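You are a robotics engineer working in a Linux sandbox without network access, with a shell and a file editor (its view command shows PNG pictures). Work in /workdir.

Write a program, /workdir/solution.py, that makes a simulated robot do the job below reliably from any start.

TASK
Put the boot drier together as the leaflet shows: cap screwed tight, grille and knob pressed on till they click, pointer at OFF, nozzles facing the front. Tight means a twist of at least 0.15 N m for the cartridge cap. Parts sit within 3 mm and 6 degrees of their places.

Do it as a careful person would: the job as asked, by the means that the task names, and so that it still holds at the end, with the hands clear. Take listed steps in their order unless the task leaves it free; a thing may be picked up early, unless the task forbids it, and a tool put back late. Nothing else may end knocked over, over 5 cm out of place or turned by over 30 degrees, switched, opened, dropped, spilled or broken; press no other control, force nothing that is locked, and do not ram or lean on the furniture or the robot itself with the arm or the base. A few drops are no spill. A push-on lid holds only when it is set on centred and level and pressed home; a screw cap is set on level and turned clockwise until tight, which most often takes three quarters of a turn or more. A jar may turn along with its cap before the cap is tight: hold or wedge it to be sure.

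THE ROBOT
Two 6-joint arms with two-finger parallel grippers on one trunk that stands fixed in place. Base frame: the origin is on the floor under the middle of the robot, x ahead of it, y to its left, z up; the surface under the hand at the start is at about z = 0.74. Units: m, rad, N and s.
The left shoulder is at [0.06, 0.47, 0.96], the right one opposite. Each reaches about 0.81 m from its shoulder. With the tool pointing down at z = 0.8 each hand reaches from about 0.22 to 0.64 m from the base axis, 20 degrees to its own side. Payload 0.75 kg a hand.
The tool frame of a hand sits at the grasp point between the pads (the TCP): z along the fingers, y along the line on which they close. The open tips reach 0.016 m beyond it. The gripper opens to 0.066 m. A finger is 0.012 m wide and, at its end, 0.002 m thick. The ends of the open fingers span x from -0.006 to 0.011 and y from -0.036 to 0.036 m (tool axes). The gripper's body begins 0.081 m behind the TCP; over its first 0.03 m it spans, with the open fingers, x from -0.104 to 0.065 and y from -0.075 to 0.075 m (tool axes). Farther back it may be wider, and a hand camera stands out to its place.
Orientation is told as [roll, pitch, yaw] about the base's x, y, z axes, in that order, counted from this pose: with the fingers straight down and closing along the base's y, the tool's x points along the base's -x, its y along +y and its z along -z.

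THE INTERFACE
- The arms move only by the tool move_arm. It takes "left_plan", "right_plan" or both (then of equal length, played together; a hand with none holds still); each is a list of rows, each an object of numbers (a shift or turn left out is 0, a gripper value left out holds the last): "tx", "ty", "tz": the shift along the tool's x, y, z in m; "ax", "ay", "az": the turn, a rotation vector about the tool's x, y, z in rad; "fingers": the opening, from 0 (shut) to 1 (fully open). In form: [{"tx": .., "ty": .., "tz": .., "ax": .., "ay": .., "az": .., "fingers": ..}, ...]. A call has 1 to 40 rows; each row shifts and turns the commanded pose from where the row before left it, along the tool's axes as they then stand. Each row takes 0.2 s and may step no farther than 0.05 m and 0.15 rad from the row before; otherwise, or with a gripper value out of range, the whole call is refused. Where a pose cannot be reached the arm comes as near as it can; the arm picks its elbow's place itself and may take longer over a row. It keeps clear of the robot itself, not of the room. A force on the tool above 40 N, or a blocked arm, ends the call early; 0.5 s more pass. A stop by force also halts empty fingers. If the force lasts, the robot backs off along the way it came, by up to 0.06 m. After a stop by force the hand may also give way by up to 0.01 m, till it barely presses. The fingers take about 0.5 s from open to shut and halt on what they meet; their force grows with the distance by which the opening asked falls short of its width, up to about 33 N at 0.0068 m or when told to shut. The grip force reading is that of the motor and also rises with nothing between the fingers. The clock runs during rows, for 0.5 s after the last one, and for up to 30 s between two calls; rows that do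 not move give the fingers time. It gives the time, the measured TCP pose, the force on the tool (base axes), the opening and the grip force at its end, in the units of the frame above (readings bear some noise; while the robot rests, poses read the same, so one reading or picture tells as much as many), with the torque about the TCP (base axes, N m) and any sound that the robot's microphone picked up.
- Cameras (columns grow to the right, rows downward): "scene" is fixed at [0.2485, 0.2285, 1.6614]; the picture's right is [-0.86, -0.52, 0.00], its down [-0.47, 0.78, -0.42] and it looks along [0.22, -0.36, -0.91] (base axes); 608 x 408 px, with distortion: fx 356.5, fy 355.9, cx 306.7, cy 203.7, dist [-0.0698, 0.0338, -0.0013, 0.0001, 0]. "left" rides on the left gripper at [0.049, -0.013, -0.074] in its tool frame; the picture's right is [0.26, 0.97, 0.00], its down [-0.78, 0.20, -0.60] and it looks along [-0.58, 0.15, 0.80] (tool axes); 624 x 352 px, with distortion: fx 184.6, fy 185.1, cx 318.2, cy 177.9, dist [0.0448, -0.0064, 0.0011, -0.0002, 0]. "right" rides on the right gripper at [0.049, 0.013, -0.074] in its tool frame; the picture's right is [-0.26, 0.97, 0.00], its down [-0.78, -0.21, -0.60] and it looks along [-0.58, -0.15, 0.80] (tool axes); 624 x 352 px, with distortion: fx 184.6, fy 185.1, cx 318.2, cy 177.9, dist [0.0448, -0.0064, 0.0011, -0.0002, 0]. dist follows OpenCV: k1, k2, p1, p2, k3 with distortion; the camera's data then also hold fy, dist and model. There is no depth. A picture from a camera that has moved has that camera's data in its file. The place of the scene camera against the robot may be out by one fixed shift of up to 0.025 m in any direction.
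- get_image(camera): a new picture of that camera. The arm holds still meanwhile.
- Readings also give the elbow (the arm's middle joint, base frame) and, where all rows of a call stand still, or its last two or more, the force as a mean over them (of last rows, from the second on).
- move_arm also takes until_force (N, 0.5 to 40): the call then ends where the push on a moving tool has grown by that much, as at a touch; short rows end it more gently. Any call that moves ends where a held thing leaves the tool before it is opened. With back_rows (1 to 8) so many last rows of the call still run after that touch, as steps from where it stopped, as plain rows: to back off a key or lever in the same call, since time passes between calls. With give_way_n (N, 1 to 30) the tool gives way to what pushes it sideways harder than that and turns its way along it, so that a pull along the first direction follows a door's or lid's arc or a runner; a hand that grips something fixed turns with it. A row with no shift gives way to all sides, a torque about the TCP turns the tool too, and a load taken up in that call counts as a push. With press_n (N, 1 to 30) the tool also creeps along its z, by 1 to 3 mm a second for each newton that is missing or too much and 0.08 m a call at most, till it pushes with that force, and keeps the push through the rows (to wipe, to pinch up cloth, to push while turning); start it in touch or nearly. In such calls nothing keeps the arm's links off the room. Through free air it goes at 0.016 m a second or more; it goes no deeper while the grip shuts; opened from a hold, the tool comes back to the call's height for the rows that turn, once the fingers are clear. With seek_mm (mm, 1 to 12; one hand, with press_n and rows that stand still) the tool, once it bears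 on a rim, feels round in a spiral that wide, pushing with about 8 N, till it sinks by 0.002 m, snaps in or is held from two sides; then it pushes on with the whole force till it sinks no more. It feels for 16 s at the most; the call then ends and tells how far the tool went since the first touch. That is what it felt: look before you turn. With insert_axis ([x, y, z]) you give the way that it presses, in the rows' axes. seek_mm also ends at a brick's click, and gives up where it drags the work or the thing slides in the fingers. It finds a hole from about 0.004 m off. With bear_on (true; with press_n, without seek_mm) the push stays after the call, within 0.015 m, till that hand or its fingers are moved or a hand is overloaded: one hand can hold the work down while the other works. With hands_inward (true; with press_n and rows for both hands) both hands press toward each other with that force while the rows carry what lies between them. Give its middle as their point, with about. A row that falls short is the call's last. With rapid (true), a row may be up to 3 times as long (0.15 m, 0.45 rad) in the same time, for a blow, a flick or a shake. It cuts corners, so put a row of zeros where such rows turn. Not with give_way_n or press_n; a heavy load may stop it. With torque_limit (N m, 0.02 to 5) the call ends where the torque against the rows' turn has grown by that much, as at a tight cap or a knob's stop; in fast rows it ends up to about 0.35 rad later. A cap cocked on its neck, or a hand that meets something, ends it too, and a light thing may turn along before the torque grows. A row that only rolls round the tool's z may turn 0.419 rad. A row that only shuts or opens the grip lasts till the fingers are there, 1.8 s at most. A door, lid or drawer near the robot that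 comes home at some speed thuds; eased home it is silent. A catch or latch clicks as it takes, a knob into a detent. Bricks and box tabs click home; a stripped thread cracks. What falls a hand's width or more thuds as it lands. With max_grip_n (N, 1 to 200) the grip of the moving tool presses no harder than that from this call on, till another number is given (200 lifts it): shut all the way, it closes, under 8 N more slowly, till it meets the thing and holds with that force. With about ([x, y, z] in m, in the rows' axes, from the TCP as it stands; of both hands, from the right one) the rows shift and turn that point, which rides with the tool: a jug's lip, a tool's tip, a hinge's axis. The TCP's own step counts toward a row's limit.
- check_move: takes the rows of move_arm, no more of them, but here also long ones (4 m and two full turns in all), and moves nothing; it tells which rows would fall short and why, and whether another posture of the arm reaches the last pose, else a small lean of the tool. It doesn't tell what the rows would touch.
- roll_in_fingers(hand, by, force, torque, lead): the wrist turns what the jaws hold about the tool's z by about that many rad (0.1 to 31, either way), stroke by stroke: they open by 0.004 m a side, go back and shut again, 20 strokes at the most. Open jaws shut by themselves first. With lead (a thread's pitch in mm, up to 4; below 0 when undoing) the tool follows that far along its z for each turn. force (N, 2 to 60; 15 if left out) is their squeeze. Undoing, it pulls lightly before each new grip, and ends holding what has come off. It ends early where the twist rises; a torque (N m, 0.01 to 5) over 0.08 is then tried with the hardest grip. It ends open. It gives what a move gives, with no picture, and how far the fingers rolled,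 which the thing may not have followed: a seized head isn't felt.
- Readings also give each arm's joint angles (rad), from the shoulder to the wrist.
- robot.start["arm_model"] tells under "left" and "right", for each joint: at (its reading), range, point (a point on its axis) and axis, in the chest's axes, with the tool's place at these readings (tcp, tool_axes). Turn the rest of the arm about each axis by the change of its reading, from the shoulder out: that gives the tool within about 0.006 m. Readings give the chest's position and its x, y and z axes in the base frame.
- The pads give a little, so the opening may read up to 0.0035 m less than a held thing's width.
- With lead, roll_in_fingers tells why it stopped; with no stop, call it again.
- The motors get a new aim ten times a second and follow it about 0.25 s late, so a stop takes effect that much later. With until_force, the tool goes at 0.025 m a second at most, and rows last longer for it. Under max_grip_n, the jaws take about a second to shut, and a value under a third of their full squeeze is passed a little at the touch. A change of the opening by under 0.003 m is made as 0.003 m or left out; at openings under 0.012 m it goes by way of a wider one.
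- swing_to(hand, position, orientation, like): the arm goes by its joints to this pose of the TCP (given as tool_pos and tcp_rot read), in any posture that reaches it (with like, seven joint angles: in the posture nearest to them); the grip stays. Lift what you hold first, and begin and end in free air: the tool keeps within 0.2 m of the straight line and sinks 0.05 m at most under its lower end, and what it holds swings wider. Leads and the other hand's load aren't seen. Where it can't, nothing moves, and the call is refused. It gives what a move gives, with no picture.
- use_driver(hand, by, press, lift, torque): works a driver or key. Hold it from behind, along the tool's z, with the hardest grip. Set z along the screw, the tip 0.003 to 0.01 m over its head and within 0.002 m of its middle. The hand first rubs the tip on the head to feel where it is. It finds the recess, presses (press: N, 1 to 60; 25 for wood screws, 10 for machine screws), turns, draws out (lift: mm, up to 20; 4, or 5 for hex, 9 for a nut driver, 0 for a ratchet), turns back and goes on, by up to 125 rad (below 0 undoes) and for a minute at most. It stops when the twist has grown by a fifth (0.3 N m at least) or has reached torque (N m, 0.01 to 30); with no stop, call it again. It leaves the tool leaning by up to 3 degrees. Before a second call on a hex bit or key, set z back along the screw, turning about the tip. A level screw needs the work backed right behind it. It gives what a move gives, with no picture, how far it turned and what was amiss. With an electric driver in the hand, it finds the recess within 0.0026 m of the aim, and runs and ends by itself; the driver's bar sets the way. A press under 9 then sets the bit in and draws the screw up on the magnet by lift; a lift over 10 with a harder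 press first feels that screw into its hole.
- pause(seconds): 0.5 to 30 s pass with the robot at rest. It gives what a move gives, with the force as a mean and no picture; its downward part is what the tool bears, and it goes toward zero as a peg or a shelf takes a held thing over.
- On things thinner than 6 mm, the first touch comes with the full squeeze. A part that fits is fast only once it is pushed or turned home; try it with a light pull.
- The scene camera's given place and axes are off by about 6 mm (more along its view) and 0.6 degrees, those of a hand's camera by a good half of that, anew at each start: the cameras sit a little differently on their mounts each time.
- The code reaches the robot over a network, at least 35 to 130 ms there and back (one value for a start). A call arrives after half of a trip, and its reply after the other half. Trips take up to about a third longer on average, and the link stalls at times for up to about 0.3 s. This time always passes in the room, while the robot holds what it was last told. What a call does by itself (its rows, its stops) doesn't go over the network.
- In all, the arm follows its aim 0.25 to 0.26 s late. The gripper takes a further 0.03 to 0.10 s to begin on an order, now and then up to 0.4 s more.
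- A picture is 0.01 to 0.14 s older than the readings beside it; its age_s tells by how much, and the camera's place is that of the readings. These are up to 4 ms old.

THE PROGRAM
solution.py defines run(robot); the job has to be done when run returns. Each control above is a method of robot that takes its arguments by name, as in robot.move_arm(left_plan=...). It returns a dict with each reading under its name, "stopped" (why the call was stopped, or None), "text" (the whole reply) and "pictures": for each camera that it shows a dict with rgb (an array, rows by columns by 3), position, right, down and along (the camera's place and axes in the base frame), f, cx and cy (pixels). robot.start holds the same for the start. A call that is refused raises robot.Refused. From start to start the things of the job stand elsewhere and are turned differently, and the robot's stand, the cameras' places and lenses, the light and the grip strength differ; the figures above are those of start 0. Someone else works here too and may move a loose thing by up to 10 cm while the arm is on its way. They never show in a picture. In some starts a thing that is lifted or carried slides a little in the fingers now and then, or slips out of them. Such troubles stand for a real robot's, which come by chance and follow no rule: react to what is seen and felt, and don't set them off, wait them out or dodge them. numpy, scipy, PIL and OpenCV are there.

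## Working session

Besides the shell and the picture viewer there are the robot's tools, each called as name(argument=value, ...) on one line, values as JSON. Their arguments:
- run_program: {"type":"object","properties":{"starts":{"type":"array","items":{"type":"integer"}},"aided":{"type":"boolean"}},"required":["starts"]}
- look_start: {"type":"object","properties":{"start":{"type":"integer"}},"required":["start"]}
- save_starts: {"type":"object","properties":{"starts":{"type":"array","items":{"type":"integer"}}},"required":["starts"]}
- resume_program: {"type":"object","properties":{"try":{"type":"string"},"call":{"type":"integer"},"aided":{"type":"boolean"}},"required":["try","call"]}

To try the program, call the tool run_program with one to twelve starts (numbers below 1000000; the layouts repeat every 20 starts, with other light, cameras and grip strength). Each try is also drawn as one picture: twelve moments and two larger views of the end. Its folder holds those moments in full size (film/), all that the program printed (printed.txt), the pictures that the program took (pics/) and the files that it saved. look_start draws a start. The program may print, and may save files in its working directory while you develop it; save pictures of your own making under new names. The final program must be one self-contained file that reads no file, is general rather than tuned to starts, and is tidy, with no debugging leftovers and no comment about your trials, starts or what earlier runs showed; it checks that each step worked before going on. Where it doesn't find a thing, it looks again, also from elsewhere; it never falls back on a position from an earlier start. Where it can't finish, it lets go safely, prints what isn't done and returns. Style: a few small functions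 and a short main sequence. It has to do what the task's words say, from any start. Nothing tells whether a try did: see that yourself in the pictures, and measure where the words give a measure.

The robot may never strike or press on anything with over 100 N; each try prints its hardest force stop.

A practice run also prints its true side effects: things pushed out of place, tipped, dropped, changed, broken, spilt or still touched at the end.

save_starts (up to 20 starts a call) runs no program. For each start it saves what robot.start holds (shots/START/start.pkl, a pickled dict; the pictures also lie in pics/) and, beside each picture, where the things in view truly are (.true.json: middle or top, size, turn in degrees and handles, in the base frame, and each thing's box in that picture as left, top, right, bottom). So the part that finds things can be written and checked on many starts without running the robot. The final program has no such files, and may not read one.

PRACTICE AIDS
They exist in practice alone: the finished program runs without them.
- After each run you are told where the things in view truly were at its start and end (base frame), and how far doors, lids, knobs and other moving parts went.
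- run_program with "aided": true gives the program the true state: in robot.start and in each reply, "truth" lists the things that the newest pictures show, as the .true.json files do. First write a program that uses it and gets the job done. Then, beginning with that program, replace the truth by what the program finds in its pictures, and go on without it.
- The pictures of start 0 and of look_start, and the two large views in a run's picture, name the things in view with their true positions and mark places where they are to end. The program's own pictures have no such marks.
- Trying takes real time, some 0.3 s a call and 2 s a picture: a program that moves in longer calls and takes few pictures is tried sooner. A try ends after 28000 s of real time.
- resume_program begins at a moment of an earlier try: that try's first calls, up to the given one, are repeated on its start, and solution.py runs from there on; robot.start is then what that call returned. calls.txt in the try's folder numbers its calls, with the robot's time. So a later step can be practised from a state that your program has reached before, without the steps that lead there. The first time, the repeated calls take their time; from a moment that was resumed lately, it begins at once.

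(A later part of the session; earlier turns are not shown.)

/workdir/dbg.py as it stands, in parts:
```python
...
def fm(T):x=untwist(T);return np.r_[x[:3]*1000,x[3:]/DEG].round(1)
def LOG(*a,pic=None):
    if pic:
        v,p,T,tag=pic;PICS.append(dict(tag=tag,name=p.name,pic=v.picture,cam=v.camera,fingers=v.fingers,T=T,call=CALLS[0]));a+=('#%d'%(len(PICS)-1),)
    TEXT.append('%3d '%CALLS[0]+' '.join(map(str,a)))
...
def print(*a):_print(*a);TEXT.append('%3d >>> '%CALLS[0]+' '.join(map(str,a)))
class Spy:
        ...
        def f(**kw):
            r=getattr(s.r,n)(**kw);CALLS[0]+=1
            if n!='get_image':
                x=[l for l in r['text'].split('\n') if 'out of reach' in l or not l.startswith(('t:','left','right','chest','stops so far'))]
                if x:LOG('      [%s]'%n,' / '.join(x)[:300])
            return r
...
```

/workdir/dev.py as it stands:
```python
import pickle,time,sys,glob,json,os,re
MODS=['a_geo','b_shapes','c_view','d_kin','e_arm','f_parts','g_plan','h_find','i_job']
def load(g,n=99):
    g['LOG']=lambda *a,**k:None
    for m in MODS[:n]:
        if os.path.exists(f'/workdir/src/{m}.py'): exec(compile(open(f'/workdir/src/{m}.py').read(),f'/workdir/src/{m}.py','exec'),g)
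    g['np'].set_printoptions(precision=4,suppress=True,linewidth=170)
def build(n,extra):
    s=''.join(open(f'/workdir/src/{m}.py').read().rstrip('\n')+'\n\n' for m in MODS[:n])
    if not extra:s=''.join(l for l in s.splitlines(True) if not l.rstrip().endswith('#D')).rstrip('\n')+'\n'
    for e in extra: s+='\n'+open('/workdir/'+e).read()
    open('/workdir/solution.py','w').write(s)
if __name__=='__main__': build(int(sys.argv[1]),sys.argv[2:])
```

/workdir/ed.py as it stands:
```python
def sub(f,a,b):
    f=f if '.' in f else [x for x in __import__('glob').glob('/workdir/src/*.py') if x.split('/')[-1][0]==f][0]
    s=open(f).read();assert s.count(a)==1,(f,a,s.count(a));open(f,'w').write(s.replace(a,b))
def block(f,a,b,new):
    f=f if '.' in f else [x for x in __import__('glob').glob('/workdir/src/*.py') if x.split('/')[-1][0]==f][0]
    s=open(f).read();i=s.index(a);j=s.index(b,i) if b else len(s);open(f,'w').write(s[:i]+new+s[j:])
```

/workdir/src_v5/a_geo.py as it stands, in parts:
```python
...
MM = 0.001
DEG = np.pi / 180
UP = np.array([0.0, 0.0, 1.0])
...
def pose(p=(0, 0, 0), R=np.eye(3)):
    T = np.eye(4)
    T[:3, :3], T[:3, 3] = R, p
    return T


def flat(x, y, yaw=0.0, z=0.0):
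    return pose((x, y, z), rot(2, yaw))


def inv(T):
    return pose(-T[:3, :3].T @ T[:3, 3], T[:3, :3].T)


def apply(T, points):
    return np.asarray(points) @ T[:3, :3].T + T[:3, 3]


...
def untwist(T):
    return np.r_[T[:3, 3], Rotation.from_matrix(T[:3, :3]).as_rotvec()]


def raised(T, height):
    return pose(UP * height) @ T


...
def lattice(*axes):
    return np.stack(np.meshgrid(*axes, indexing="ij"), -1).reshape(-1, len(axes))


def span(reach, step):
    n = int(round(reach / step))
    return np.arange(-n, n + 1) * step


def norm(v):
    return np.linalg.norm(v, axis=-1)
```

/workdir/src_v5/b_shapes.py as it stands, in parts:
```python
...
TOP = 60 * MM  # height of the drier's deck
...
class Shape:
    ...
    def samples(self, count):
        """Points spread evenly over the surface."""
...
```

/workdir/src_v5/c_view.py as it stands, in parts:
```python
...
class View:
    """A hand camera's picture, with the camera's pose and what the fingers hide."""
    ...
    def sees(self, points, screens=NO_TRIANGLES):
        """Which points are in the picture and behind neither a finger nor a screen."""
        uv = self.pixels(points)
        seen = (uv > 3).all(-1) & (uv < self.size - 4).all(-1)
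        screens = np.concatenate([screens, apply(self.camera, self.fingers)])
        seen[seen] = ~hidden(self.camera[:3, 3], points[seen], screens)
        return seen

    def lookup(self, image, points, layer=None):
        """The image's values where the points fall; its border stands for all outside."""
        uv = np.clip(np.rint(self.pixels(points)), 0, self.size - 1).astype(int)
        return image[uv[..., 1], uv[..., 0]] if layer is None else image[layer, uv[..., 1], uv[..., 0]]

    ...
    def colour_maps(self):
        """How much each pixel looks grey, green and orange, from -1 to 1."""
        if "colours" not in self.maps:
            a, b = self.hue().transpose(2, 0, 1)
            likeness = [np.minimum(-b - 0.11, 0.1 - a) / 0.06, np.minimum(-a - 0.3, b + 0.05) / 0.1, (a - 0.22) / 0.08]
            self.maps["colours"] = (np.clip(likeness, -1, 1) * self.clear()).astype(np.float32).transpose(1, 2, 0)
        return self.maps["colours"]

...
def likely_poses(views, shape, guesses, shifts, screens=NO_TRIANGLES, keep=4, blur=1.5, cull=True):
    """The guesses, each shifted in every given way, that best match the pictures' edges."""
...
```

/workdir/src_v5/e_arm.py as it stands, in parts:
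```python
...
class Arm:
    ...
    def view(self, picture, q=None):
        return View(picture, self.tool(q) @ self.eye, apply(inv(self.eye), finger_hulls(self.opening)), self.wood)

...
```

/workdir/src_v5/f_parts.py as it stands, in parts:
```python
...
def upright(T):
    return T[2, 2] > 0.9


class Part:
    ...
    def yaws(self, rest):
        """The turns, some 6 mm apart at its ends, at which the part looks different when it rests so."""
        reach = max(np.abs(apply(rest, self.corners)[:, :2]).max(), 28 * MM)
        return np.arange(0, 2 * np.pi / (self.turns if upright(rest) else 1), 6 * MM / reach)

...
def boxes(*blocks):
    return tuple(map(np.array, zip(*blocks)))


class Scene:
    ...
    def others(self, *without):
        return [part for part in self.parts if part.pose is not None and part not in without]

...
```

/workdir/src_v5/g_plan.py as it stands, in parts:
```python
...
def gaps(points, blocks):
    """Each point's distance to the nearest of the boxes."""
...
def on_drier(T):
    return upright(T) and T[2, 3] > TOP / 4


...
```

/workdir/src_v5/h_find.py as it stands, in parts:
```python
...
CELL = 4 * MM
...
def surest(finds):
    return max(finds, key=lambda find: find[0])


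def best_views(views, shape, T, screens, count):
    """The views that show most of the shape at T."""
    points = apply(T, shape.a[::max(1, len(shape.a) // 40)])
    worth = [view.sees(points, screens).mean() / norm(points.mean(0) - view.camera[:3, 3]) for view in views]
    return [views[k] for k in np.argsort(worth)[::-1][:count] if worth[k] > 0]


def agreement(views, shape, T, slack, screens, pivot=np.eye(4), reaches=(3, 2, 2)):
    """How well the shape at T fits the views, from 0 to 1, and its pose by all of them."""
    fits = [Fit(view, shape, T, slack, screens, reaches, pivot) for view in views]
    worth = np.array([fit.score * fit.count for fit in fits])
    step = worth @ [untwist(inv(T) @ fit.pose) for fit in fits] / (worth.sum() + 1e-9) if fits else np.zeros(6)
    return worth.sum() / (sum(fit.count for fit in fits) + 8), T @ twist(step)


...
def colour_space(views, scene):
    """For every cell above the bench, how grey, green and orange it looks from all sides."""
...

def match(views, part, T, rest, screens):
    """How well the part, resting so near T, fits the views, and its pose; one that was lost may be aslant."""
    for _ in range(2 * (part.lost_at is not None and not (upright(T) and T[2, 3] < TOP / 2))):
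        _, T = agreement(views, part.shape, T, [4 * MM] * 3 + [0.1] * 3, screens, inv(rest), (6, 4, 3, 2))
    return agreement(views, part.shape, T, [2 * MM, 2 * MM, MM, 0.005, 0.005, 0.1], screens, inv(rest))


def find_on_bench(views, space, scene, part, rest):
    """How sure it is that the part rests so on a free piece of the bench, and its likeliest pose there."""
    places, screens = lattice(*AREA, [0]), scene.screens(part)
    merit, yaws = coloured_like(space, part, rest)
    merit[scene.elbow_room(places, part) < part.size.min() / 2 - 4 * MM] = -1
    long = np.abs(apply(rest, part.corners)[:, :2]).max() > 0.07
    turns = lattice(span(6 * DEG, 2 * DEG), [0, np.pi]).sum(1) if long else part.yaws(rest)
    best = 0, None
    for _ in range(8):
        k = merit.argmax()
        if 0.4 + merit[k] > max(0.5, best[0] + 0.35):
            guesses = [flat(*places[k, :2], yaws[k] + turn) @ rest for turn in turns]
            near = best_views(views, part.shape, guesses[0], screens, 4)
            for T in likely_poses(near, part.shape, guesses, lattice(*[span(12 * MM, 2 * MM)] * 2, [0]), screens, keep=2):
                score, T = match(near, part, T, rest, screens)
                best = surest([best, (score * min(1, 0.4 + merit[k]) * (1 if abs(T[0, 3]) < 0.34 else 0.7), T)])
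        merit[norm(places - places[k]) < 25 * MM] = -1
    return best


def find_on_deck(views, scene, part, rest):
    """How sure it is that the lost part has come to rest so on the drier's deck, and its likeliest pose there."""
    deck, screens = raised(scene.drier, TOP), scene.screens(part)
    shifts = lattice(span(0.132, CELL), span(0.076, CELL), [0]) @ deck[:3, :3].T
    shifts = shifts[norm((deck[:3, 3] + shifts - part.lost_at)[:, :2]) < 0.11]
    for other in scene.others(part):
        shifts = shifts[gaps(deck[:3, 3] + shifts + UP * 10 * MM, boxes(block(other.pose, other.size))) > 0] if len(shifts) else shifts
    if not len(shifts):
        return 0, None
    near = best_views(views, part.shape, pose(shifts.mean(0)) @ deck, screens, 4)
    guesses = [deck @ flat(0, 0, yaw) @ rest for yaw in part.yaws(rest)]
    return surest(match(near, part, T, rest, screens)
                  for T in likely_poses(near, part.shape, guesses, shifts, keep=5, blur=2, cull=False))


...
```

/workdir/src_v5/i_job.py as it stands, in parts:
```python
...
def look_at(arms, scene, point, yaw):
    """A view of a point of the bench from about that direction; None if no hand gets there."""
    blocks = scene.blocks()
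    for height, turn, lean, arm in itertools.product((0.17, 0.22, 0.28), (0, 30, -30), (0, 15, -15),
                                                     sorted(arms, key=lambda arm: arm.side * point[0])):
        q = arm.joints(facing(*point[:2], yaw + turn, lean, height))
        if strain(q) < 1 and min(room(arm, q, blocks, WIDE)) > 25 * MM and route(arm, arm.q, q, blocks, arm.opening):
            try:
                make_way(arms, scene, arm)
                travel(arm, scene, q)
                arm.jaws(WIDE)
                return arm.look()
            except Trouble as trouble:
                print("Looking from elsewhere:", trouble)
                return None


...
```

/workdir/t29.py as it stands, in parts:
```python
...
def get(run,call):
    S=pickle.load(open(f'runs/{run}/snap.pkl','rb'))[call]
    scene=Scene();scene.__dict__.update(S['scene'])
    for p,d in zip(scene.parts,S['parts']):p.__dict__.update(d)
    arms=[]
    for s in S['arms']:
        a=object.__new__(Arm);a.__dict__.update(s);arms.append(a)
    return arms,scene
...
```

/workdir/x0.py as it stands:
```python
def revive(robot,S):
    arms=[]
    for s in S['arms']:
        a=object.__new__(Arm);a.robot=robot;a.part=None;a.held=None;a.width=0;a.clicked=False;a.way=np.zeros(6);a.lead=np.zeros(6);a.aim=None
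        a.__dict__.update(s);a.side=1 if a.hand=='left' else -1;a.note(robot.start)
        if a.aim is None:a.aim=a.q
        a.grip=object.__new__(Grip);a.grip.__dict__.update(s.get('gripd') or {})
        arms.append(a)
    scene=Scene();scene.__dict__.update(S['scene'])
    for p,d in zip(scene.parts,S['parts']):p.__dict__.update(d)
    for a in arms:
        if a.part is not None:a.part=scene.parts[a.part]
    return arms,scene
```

```bash
cd /workdir && cat > e22.py <<'E'
from ed import *
sub('i','''    for height, turn, lean, arm in itertools.product((0.17, 0.22, 0.28), (0, 30, -30), (0, 15, -15),
''','''    for height, turn, lean, arm in itertools.product((0.17, 0.22, 0.28), (0, 30, -30, 55, -55), (0, 15, -15, 30),
''')
block('h','def match(','def find_on_bench','''def match(views, part, T, rest, screens):
    """How well the part, resting so near T, fits the views, and its pose; one that has fallen may be aslant."""
    for _ in range(2 * (on_drier(T) or not upright(T))):
        _, T = agreement(views, part.shape, T, [4 * MM] * 3 + [0.1] * 3, screens, inv(rest), (6, 4, 3, 2))
    return agreement(views, part.shape, T, [2 * MM, 2 * MM, MM, 0.005, 0.005, 0.1], screens, inv(rest))


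''')
block('h','def find_on_deck(','','''def find_among(views, scene, part, guesses, shifts, rest=np.eye(4)):
    """How sure it is that the part is at one of the guesses, shifted in one of these ways, and its pose."""
    if not len(shifts):
        return 0, None
    screens = scene.screens(part)
    near = best_views(views, part.shape, pose(shifts.mean(0)) @ guesses[0], screens, 4)
    return surest(match(near, part, T, rest, screens)
                  for T in likely_poses(near, part.shape, guesses, shifts, keep=5, blur=2, cull=False))


def find_fallen(views, space, scene, part):
    """Finds of a lost part as it may have fallen: into its place, on the drier's deck, or on its side."""
    home, deck = scene.drier @ part.place, raised(scene.drier, TOP)
    sunk = lattice(*[span(6 * MM, 2 * MM)] * 2, np.arange(0, part.depth + 3 * MM, 2 * MM))
    shifts = lattice(span(0.132, CELL), span(0.076, CELL), [0]) @ deck[:3, :3].T
    spots = deck[:3, 3] + shifts
    free = gaps(spots + UP * 10 * MM, boxes(*[block(other.pose, other.size) for other in scene.others()])) > 0
    shifts = shifts[free & (norm((spots - part.lost_at)[:, :2]) < 0.11)]
    finds = [find_among(views, scene, part, [home], sunk)] if norm((home[:3, 3] - part.lost_at)[:2]) < 0.1 else []
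    finds += [find_among(views, scene, part, [deck @ flat(0, 0, yaw) @ rest for yaw in part.yaws(rest)], shifts, rest)
              for rest in part.rests]
    return finds + [find_on_bench(views, space, scene, part, rest) for rest in part.rests[1:]]


def find_missing(views, scene):
    """Looks in the views for all parts whose place is not known. The fewer the views, the surer it must be."""
    space, needed = colour_space(views, scene), max(0.47, 0.82 - 0.06 * len(views))
    for part in sorted(scene.parts, key=lambda part: -part.size.prod()):
        if part.pose is None:
            finds = [find_on_bench(views, space, scene, part, np.eye(4))]
            if part.lost_at is not None and finds[0][0] < 0.7:
                finds += [(0.9 * score, T) for score, T in find_fallen(views, space, scene, part)]
            score, T = surest(finds)
            LOG('  find', part.name, '%.2f' % score, T is not None and np.r_[fm(T), T[2, 2]], (np.array([f[0] for f in finds]) * 100).astype(int), pic=T is not None and part.lost_at is not None and (views[-1], part, T, 'find'))  #D
            if score > needed:
                part.pose, part.lost_at = T, None
''')
E
python3 e22.py; grep -n "views.pkl" t*.py | head; cat t40.py | head -40
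```

```text
from dev import *
load(globals(),9)
def sagA(q):return np.zeros(6)
def sagB(q):
    return np.array([0,0.075*elbow_at(q)[:2]@[np.cos(q[0]),np.sin(q[0])]+0.008,0.005,0,0,0])
def sagC(q):
    return np.array([0,0.024*np.sin(q[1]+CRANK)+0.008,0.005,0,0,0])
def sagD(q):
    return np.array([0,0.024*np.sin(q[1]+CRANK),0,0,0,0])
for name,sag,cart in(('joint',sagA,0),('joint+sag',sagB,0),('cart',sagA,1),('cart+sag',sagB,1),('cart+sagC',sagC,1),('cart+sagD',sagD,1)):
    E=[];R=[]
    for f in('moves0.pkl','moves1.pkl'):
        M=pickle.load(open(f,'rb'))
        for hand in('left','right'):
            D=[m for m in M if m[0]==hand]
            for m0,m1 in zip(D,D[1:]):
                A0,Q0,W0=m0[1],m0[2],np.sign(m0[2]-m0[3]);A1,Q1,W1=m1[1],m1[2],np.sign(m1[2]-m1[3])
                if (np.abs(Q0-m0[3])<0.02)[:3].any() or (np.abs(Q1-m1[3])<0.02)[:3].any():continue
                a0=Q0+W0*PLAY/2-sag(Q0)
                a1=inverse(forward(a0)@inv(forward(A0))@forward(A1)) if cart else A1+a0-A0
                P=a1-W1*PLAY/2+sag(Q1)
                E.append(norm(forward(P)[:3,3]-forward(Q1)[:3,3]));R.append(abs(A0[1]+0.55)<1e-6)
    E=np.array(E)*1000;R=np.array(R)
    print('%-10s'%name,'from rest: mean %.1f max %.1f'%(E[R].mean(),E[R].max()),' others: mean %.1f max %.1f'%(E[~R].mean(),E[~R].max()),R.sum(),len(R))
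```

```bash
cd /workdir && cat > t51.py <<'E'
from t29 import *
def fm(T):x=untwist(T);return np.r_[x[:3]*1000,x[3:]/DEG].round(0)
import t29
t29.__dict__['LOG']=lambda *a,**k:print('   ',*a);t29.__dict__['fm']=fm
for run in sys.argv[1:]:
    V=pickle.load(open(f'runs/{run}/views.pkl','rb'));views=[];last=-99;n=0
    for d in V:
        if d['call']-last>7:views=[];n+=1
        if n>2:break
        last=d['call'];views.append(View(d['pic'],d['cam'],d['fingers'],d['wood']))
        if 1<len(views)<5:
            arms,scene=get(run,d['call']);t=time.time();print(run,d['call'],len(views),end='');find_missing(views,scene)
E
python3 t51.py 030_start152 030_start159 030_start160 029_start150 029_start153 028_start140 2>&1 | cut -c1-200
```

```text
030_start152 102 2030_start152 126 2030_start159 112 2030_start159 132 2030_start160 124 2029_start150 50 2029_start150 90 2029_start153 131 2029_start153 144 2029_start153 151 3      find cartridge 0
029_start153 154 4028_start140 393 2
```

```bash
cd /workdir && cat > t51.py <<'E'
from t29 import *
def fm(T):x=untwist(T);return np.r_[x[:3]*1000,x[3:]/DEG].round(0)
import t29
t29.__dict__['LOG']=lambda *a,**k:print('   ',*a);t29.__dict__['fm']=fm
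for run in sys.argv[1:]:
    V=pickle.load(open(f'runs/{run}/views.pkl','rb'));views=[];last=-99;n=0
    for d in V:
        if d['call']-last>7:views=[];n+=1;first=d['call']
        if n>2:break
        last=d['call'];views.append(View(d['pic'],d['cam'],d['fingers'],d['wood']))
        if 1<len(views)<5:
            arms,scene=get(run,first);t=time.time();print(run,d['call'],len(views),end='');find_missing(views,scene)
E
python3 t51.py 030_start152 030_start159 030_start160 029_start150 029_start153 028_start140 2>&1 | cut -c1-200
```

```text
030_start152 102 2      find cartridge 0.79 [-97.     -40.      31.       0.      -1.      -0.       0.9998] [ 0 78 31 59 18]
030_start152 126 2      find cartridge 0.71 [-97.     -38.      33.       2.      -1.      -0.       0.9994] [14 70 33 44 21]
030_start159 112 2      find cartridge 0.56 [-36. 120.  -0.  -0.  -0.  11.   1.] [55  0  0 47]
030_start159 132 2      find cartridge 0.48 [  11.      100.       12.       26.     -112.     -113.        0.0092] [41  0  0 48]
030_start160 124 2      find cartridge 0.62 [-93.     -35.      34.      -1.      -3.      45.       0.9981] [32 61 40 38 49]
029_start150 50 2      find filter 0.81 [-177. -127.   -0.    0.   -0.  -14.    1.] [80]
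029_start150 90 2      find grille 0.79 [-35.      34.      67.     -12.      -9.     179.       0.9863] [60 50 79]
029_start153 131 2      find cartridge 0.54 [-93.     -36.      28.       0.      -3.      31.       0.9989] [17 53 25 47 27]
029_start153 144 2      find cartridge 0.62 [-93.     -34.      29.       1.      -3.      30.       0.9984] [24 61 29 46 34]
029_start153 151 3      find cartridge 0.49 [-94.     -38.      26.      -2.      -3.      31.       0.9984] [24 49 24 43 34]
029_start153 154 4      find cartridge 0.54 [-169.      156.       12.       73.      -64.      -63.       -0.0076] [28 49 26 39 54]
028_start140 393 2      find shoe nozzle 0.72 [-221.  160.    0.    0.   -0.  -64.    1.] [71]
```

```bash
cd /workdir && cat > e23.py <<'E'
from ed import *
block('h','def find_among(','def find_fallen(','''def shows_colour(views, part, T, screens):
    """Whether a fair share of the part's colour shows where it would be at T."""
    points = apply(T, part.shape.samples(60))
    seen = [view.lookup(view.colour_maps()[..., part.colour], points[view.sees(points, screens)]) for view in views]
    return sum((likeness + 0.3).sum() for likeness in seen) > 0


def find_among(views, scene, part, guesses, shifts, rest=np.eye(4)):
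    """How sure it is that the part is at one of the guesses, shifted in one of these ways, and its pose."""
    if not len(shifts):
        return 0, None
    screens = scene.screens(part)
    near = best_views(views, part.shape, pose(shifts.mean(0)) @ guesses[0], screens, 4)
    likely = likely_poses(near, part.shape, guesses, shifts, keep=8, blur=2, cull=False)
    return surest(match(near, part, T, rest, screens) for T in likely if shows_colour(near, part, T, screens))


''')
sub('h','return max(finds, key=lambda find: find[0])','return max(finds, key=lambda find: find[0], default=(0, None))')
E
python3 e23.py; python3 t51.py 030_start152 030_start157 030_start160 029_start150 029_start153 029_start145 029_start148 2>&1 | cut -c1-200
```

```text
030_start152 102 2      find cartridge 0.79 [-97.     -40.      31.       0.      -1.      -0.       0.9998] [ 0 78 31 33 18]
030_start152 126 2      find cartridge 0.71 [-97.     -38.      33.       2.      -1.      -0.       0.9994] [14 70  0  0 21]
030_start157 104 2      find cartridge 0.78 [-100.   71.   60.    0.    0.   10.    1.] [24  0 77  0 30]
030_start157 265 2      find air duct 0.44 [ 173.       37.       88.     -128.       -1.      124.       -0.0339] [34 33 38 44 41 37]
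030_start160 124 2      find cartridge 0.49 [-152.       29.       10.        3.     -124.     -128.        0.0353] [32  0  0  0 49]
029_start150 50 2      find filter 0.81 [-177. -127.   -0.    0.   -0.  -14.    1.] [80]
029_start150 90 2      find grille 0.79 [-35.      34.      67.     -12.      -9.     179.       0.9863] [60 50 79]
029_start153 131 2      find cartridge 0.27 [-290.       97.       12.       98.       -7.       -7.       -0.1345] [17  0  0  0 27]
029_start153 144 2      find cartridge 0.34 [-168.      157.       14.       69.      -69.      -68.        0.0001] [24  0  0  0 34]
029_start153 151 3      find cartridge 0.35 [-168.      157.       14.       69.      -69.      -68.        0.0001] [24  0  0  0 34]
029_start153 154 4      find cartridge 0.54 [-169.      156.       12.       73.      -64.      -63.       -0.0076] [28  0  0  0 54]
029_start145 103 2      find cartridge 0.70 [-114.  -70.   61.   -0.    0.    1.    1.] [18  0 69  0 21]
029_start145 224 2      find knob 0.41 [213.  46.  -0.   0.   0. -41.   1.] [41  0  0]
029_start145 226 3      find knob 0.32 [ 111. -110.    0.   -0.   -0.  144.    1.] [32  0  0]
029_start145 229 4      find knob 0.32 [ 111. -110.    0.   -0.   -0.  144.    1.] [32  0  0]
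029_start148 43 2      find filter 0.75 [-164. -135.   -0.   -0.   -0.  169.    1.] [74]
029_start148 123 2      find cartridge 0.61 [-284.       80.       13.       43.       99.      100.        0.0013] [28  0  0 61]
```

```bash
cd /workdir && python3 dev.py 9 dbg.py && grep -c SABOTAGE solution.py; (python3 t9.py 0 1 2 3 4 5 6 7 8 9 > o1.txt 2>&1 &) ; python3 t9.py 10 11 12 13 14 15 16 17 18 19 > o2.txt 2>&1; sleep 20; cat o1.txt o2.txt | cut -c1-420
```

```text
0
 0 gril l-15 VIA-200,-120 2.1 [take-fing-shoe nozzle 1.1] | cap l-15 VIA-280,120 0.4 | brac r+22* 2.9 | nozz r-8 VIA280,0 0.7 [take-fing-deck 1.9] |  40s
 1 (no cartridge) filt l+0* 1.8 | nozz l-8 VIA60,-140 1.6 | brac l-8* VIA-280,40 2.8 |  28s
 2 filt l+15* 4.1 [take-body-air duct 8.8] | catc r-15* 0.7 [take-fing-shoe nozzle 3.6] | brac r+0* VIA200,120 2.9 | nozz l-8 0.6 [take-fing-deck 3.8] |  29s
 3 filt l-22* 1.6 | duct l-28 VIA-280,120 1.1 | brac r+22* 2.0 |  24s
 4 nozz r+8 VIA260,80 0.4 |  30s
 5 gril l+15* 1.1 [take-fing-shoe nozzle 2.6] | brac l+22 1.5 |  10s
 6 gril l-15* 1.7 [take-fing-deck 0.8] | cap l-15 VIA-280,120 0.6 | brac l+0* VIA-280,120 3.1 |  20s
 7 gril l+0 VIA-160,-160 0.4 | duct l+35 1.7 | nozz l-15 VIA-280,-140 3.7 [take-fing-deck 3.7] | nozz l-35 1.7 |  26s
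 8 filt l-15* 1.5 | brac r+8* VIA280,-80 4.1 |  16s
 9 duct l+42 1.9 | nozz r+22 VIA280,-20 2.4 | nozz r-35 1.7 |  26s
10 brac l+0* VIA-280,0 2.6 | nozz l-8 2.2 [take-fing-deck 1.8] | nozz r-22 2.7 |  48s
11 duct l+15 VIA-280,40 1.9 |  49s
12 filt l+0* 2.2 [take-fing-cartridge 1.3] | brac l+0* VIA-280,-40 2.8 |  12s
13  8s
14 filt l-22* 1.9 | brac r-8* VIA280,0 2.8 | nozz l+0 VIA-240,20 0.6 | nozz r-8 3.2 |  73s
15 gril l-8* VIA-140,-140 3.7 [take-fing-shoe nozzle 0.7] | gril r+15 0.6 [take-fing-deck 2.0] | cap l+0 0.7 [take-fing-shoe nozzle 1.6] | nozz l+0 VIA-220,-120 2.7 [take-fing-deck 3.4] | nozz l-35 1.5 |  45s
16 brac r+8* VIA280,0 2.8 | nozz l-15 0.9 [take-fing-deck 3.6] |  15s
17 gril l-28* 1.6 | cap l-8 VIA-280,-20 0.2 | brac r-22* 1.7 | nozz r-15 3.3 |  38s
18 brac l+0* VIA-220,-60 3.0 | nozz r+15 2.9 [take-fing-deck 0.9] |  46s
19 gril l+28* 1.8 | cart l-28 3.6 [take-fing-deck 1.6] | brac r-8 VIA160,-180 2.2 | brac r-35* 1.9 |  17s
```

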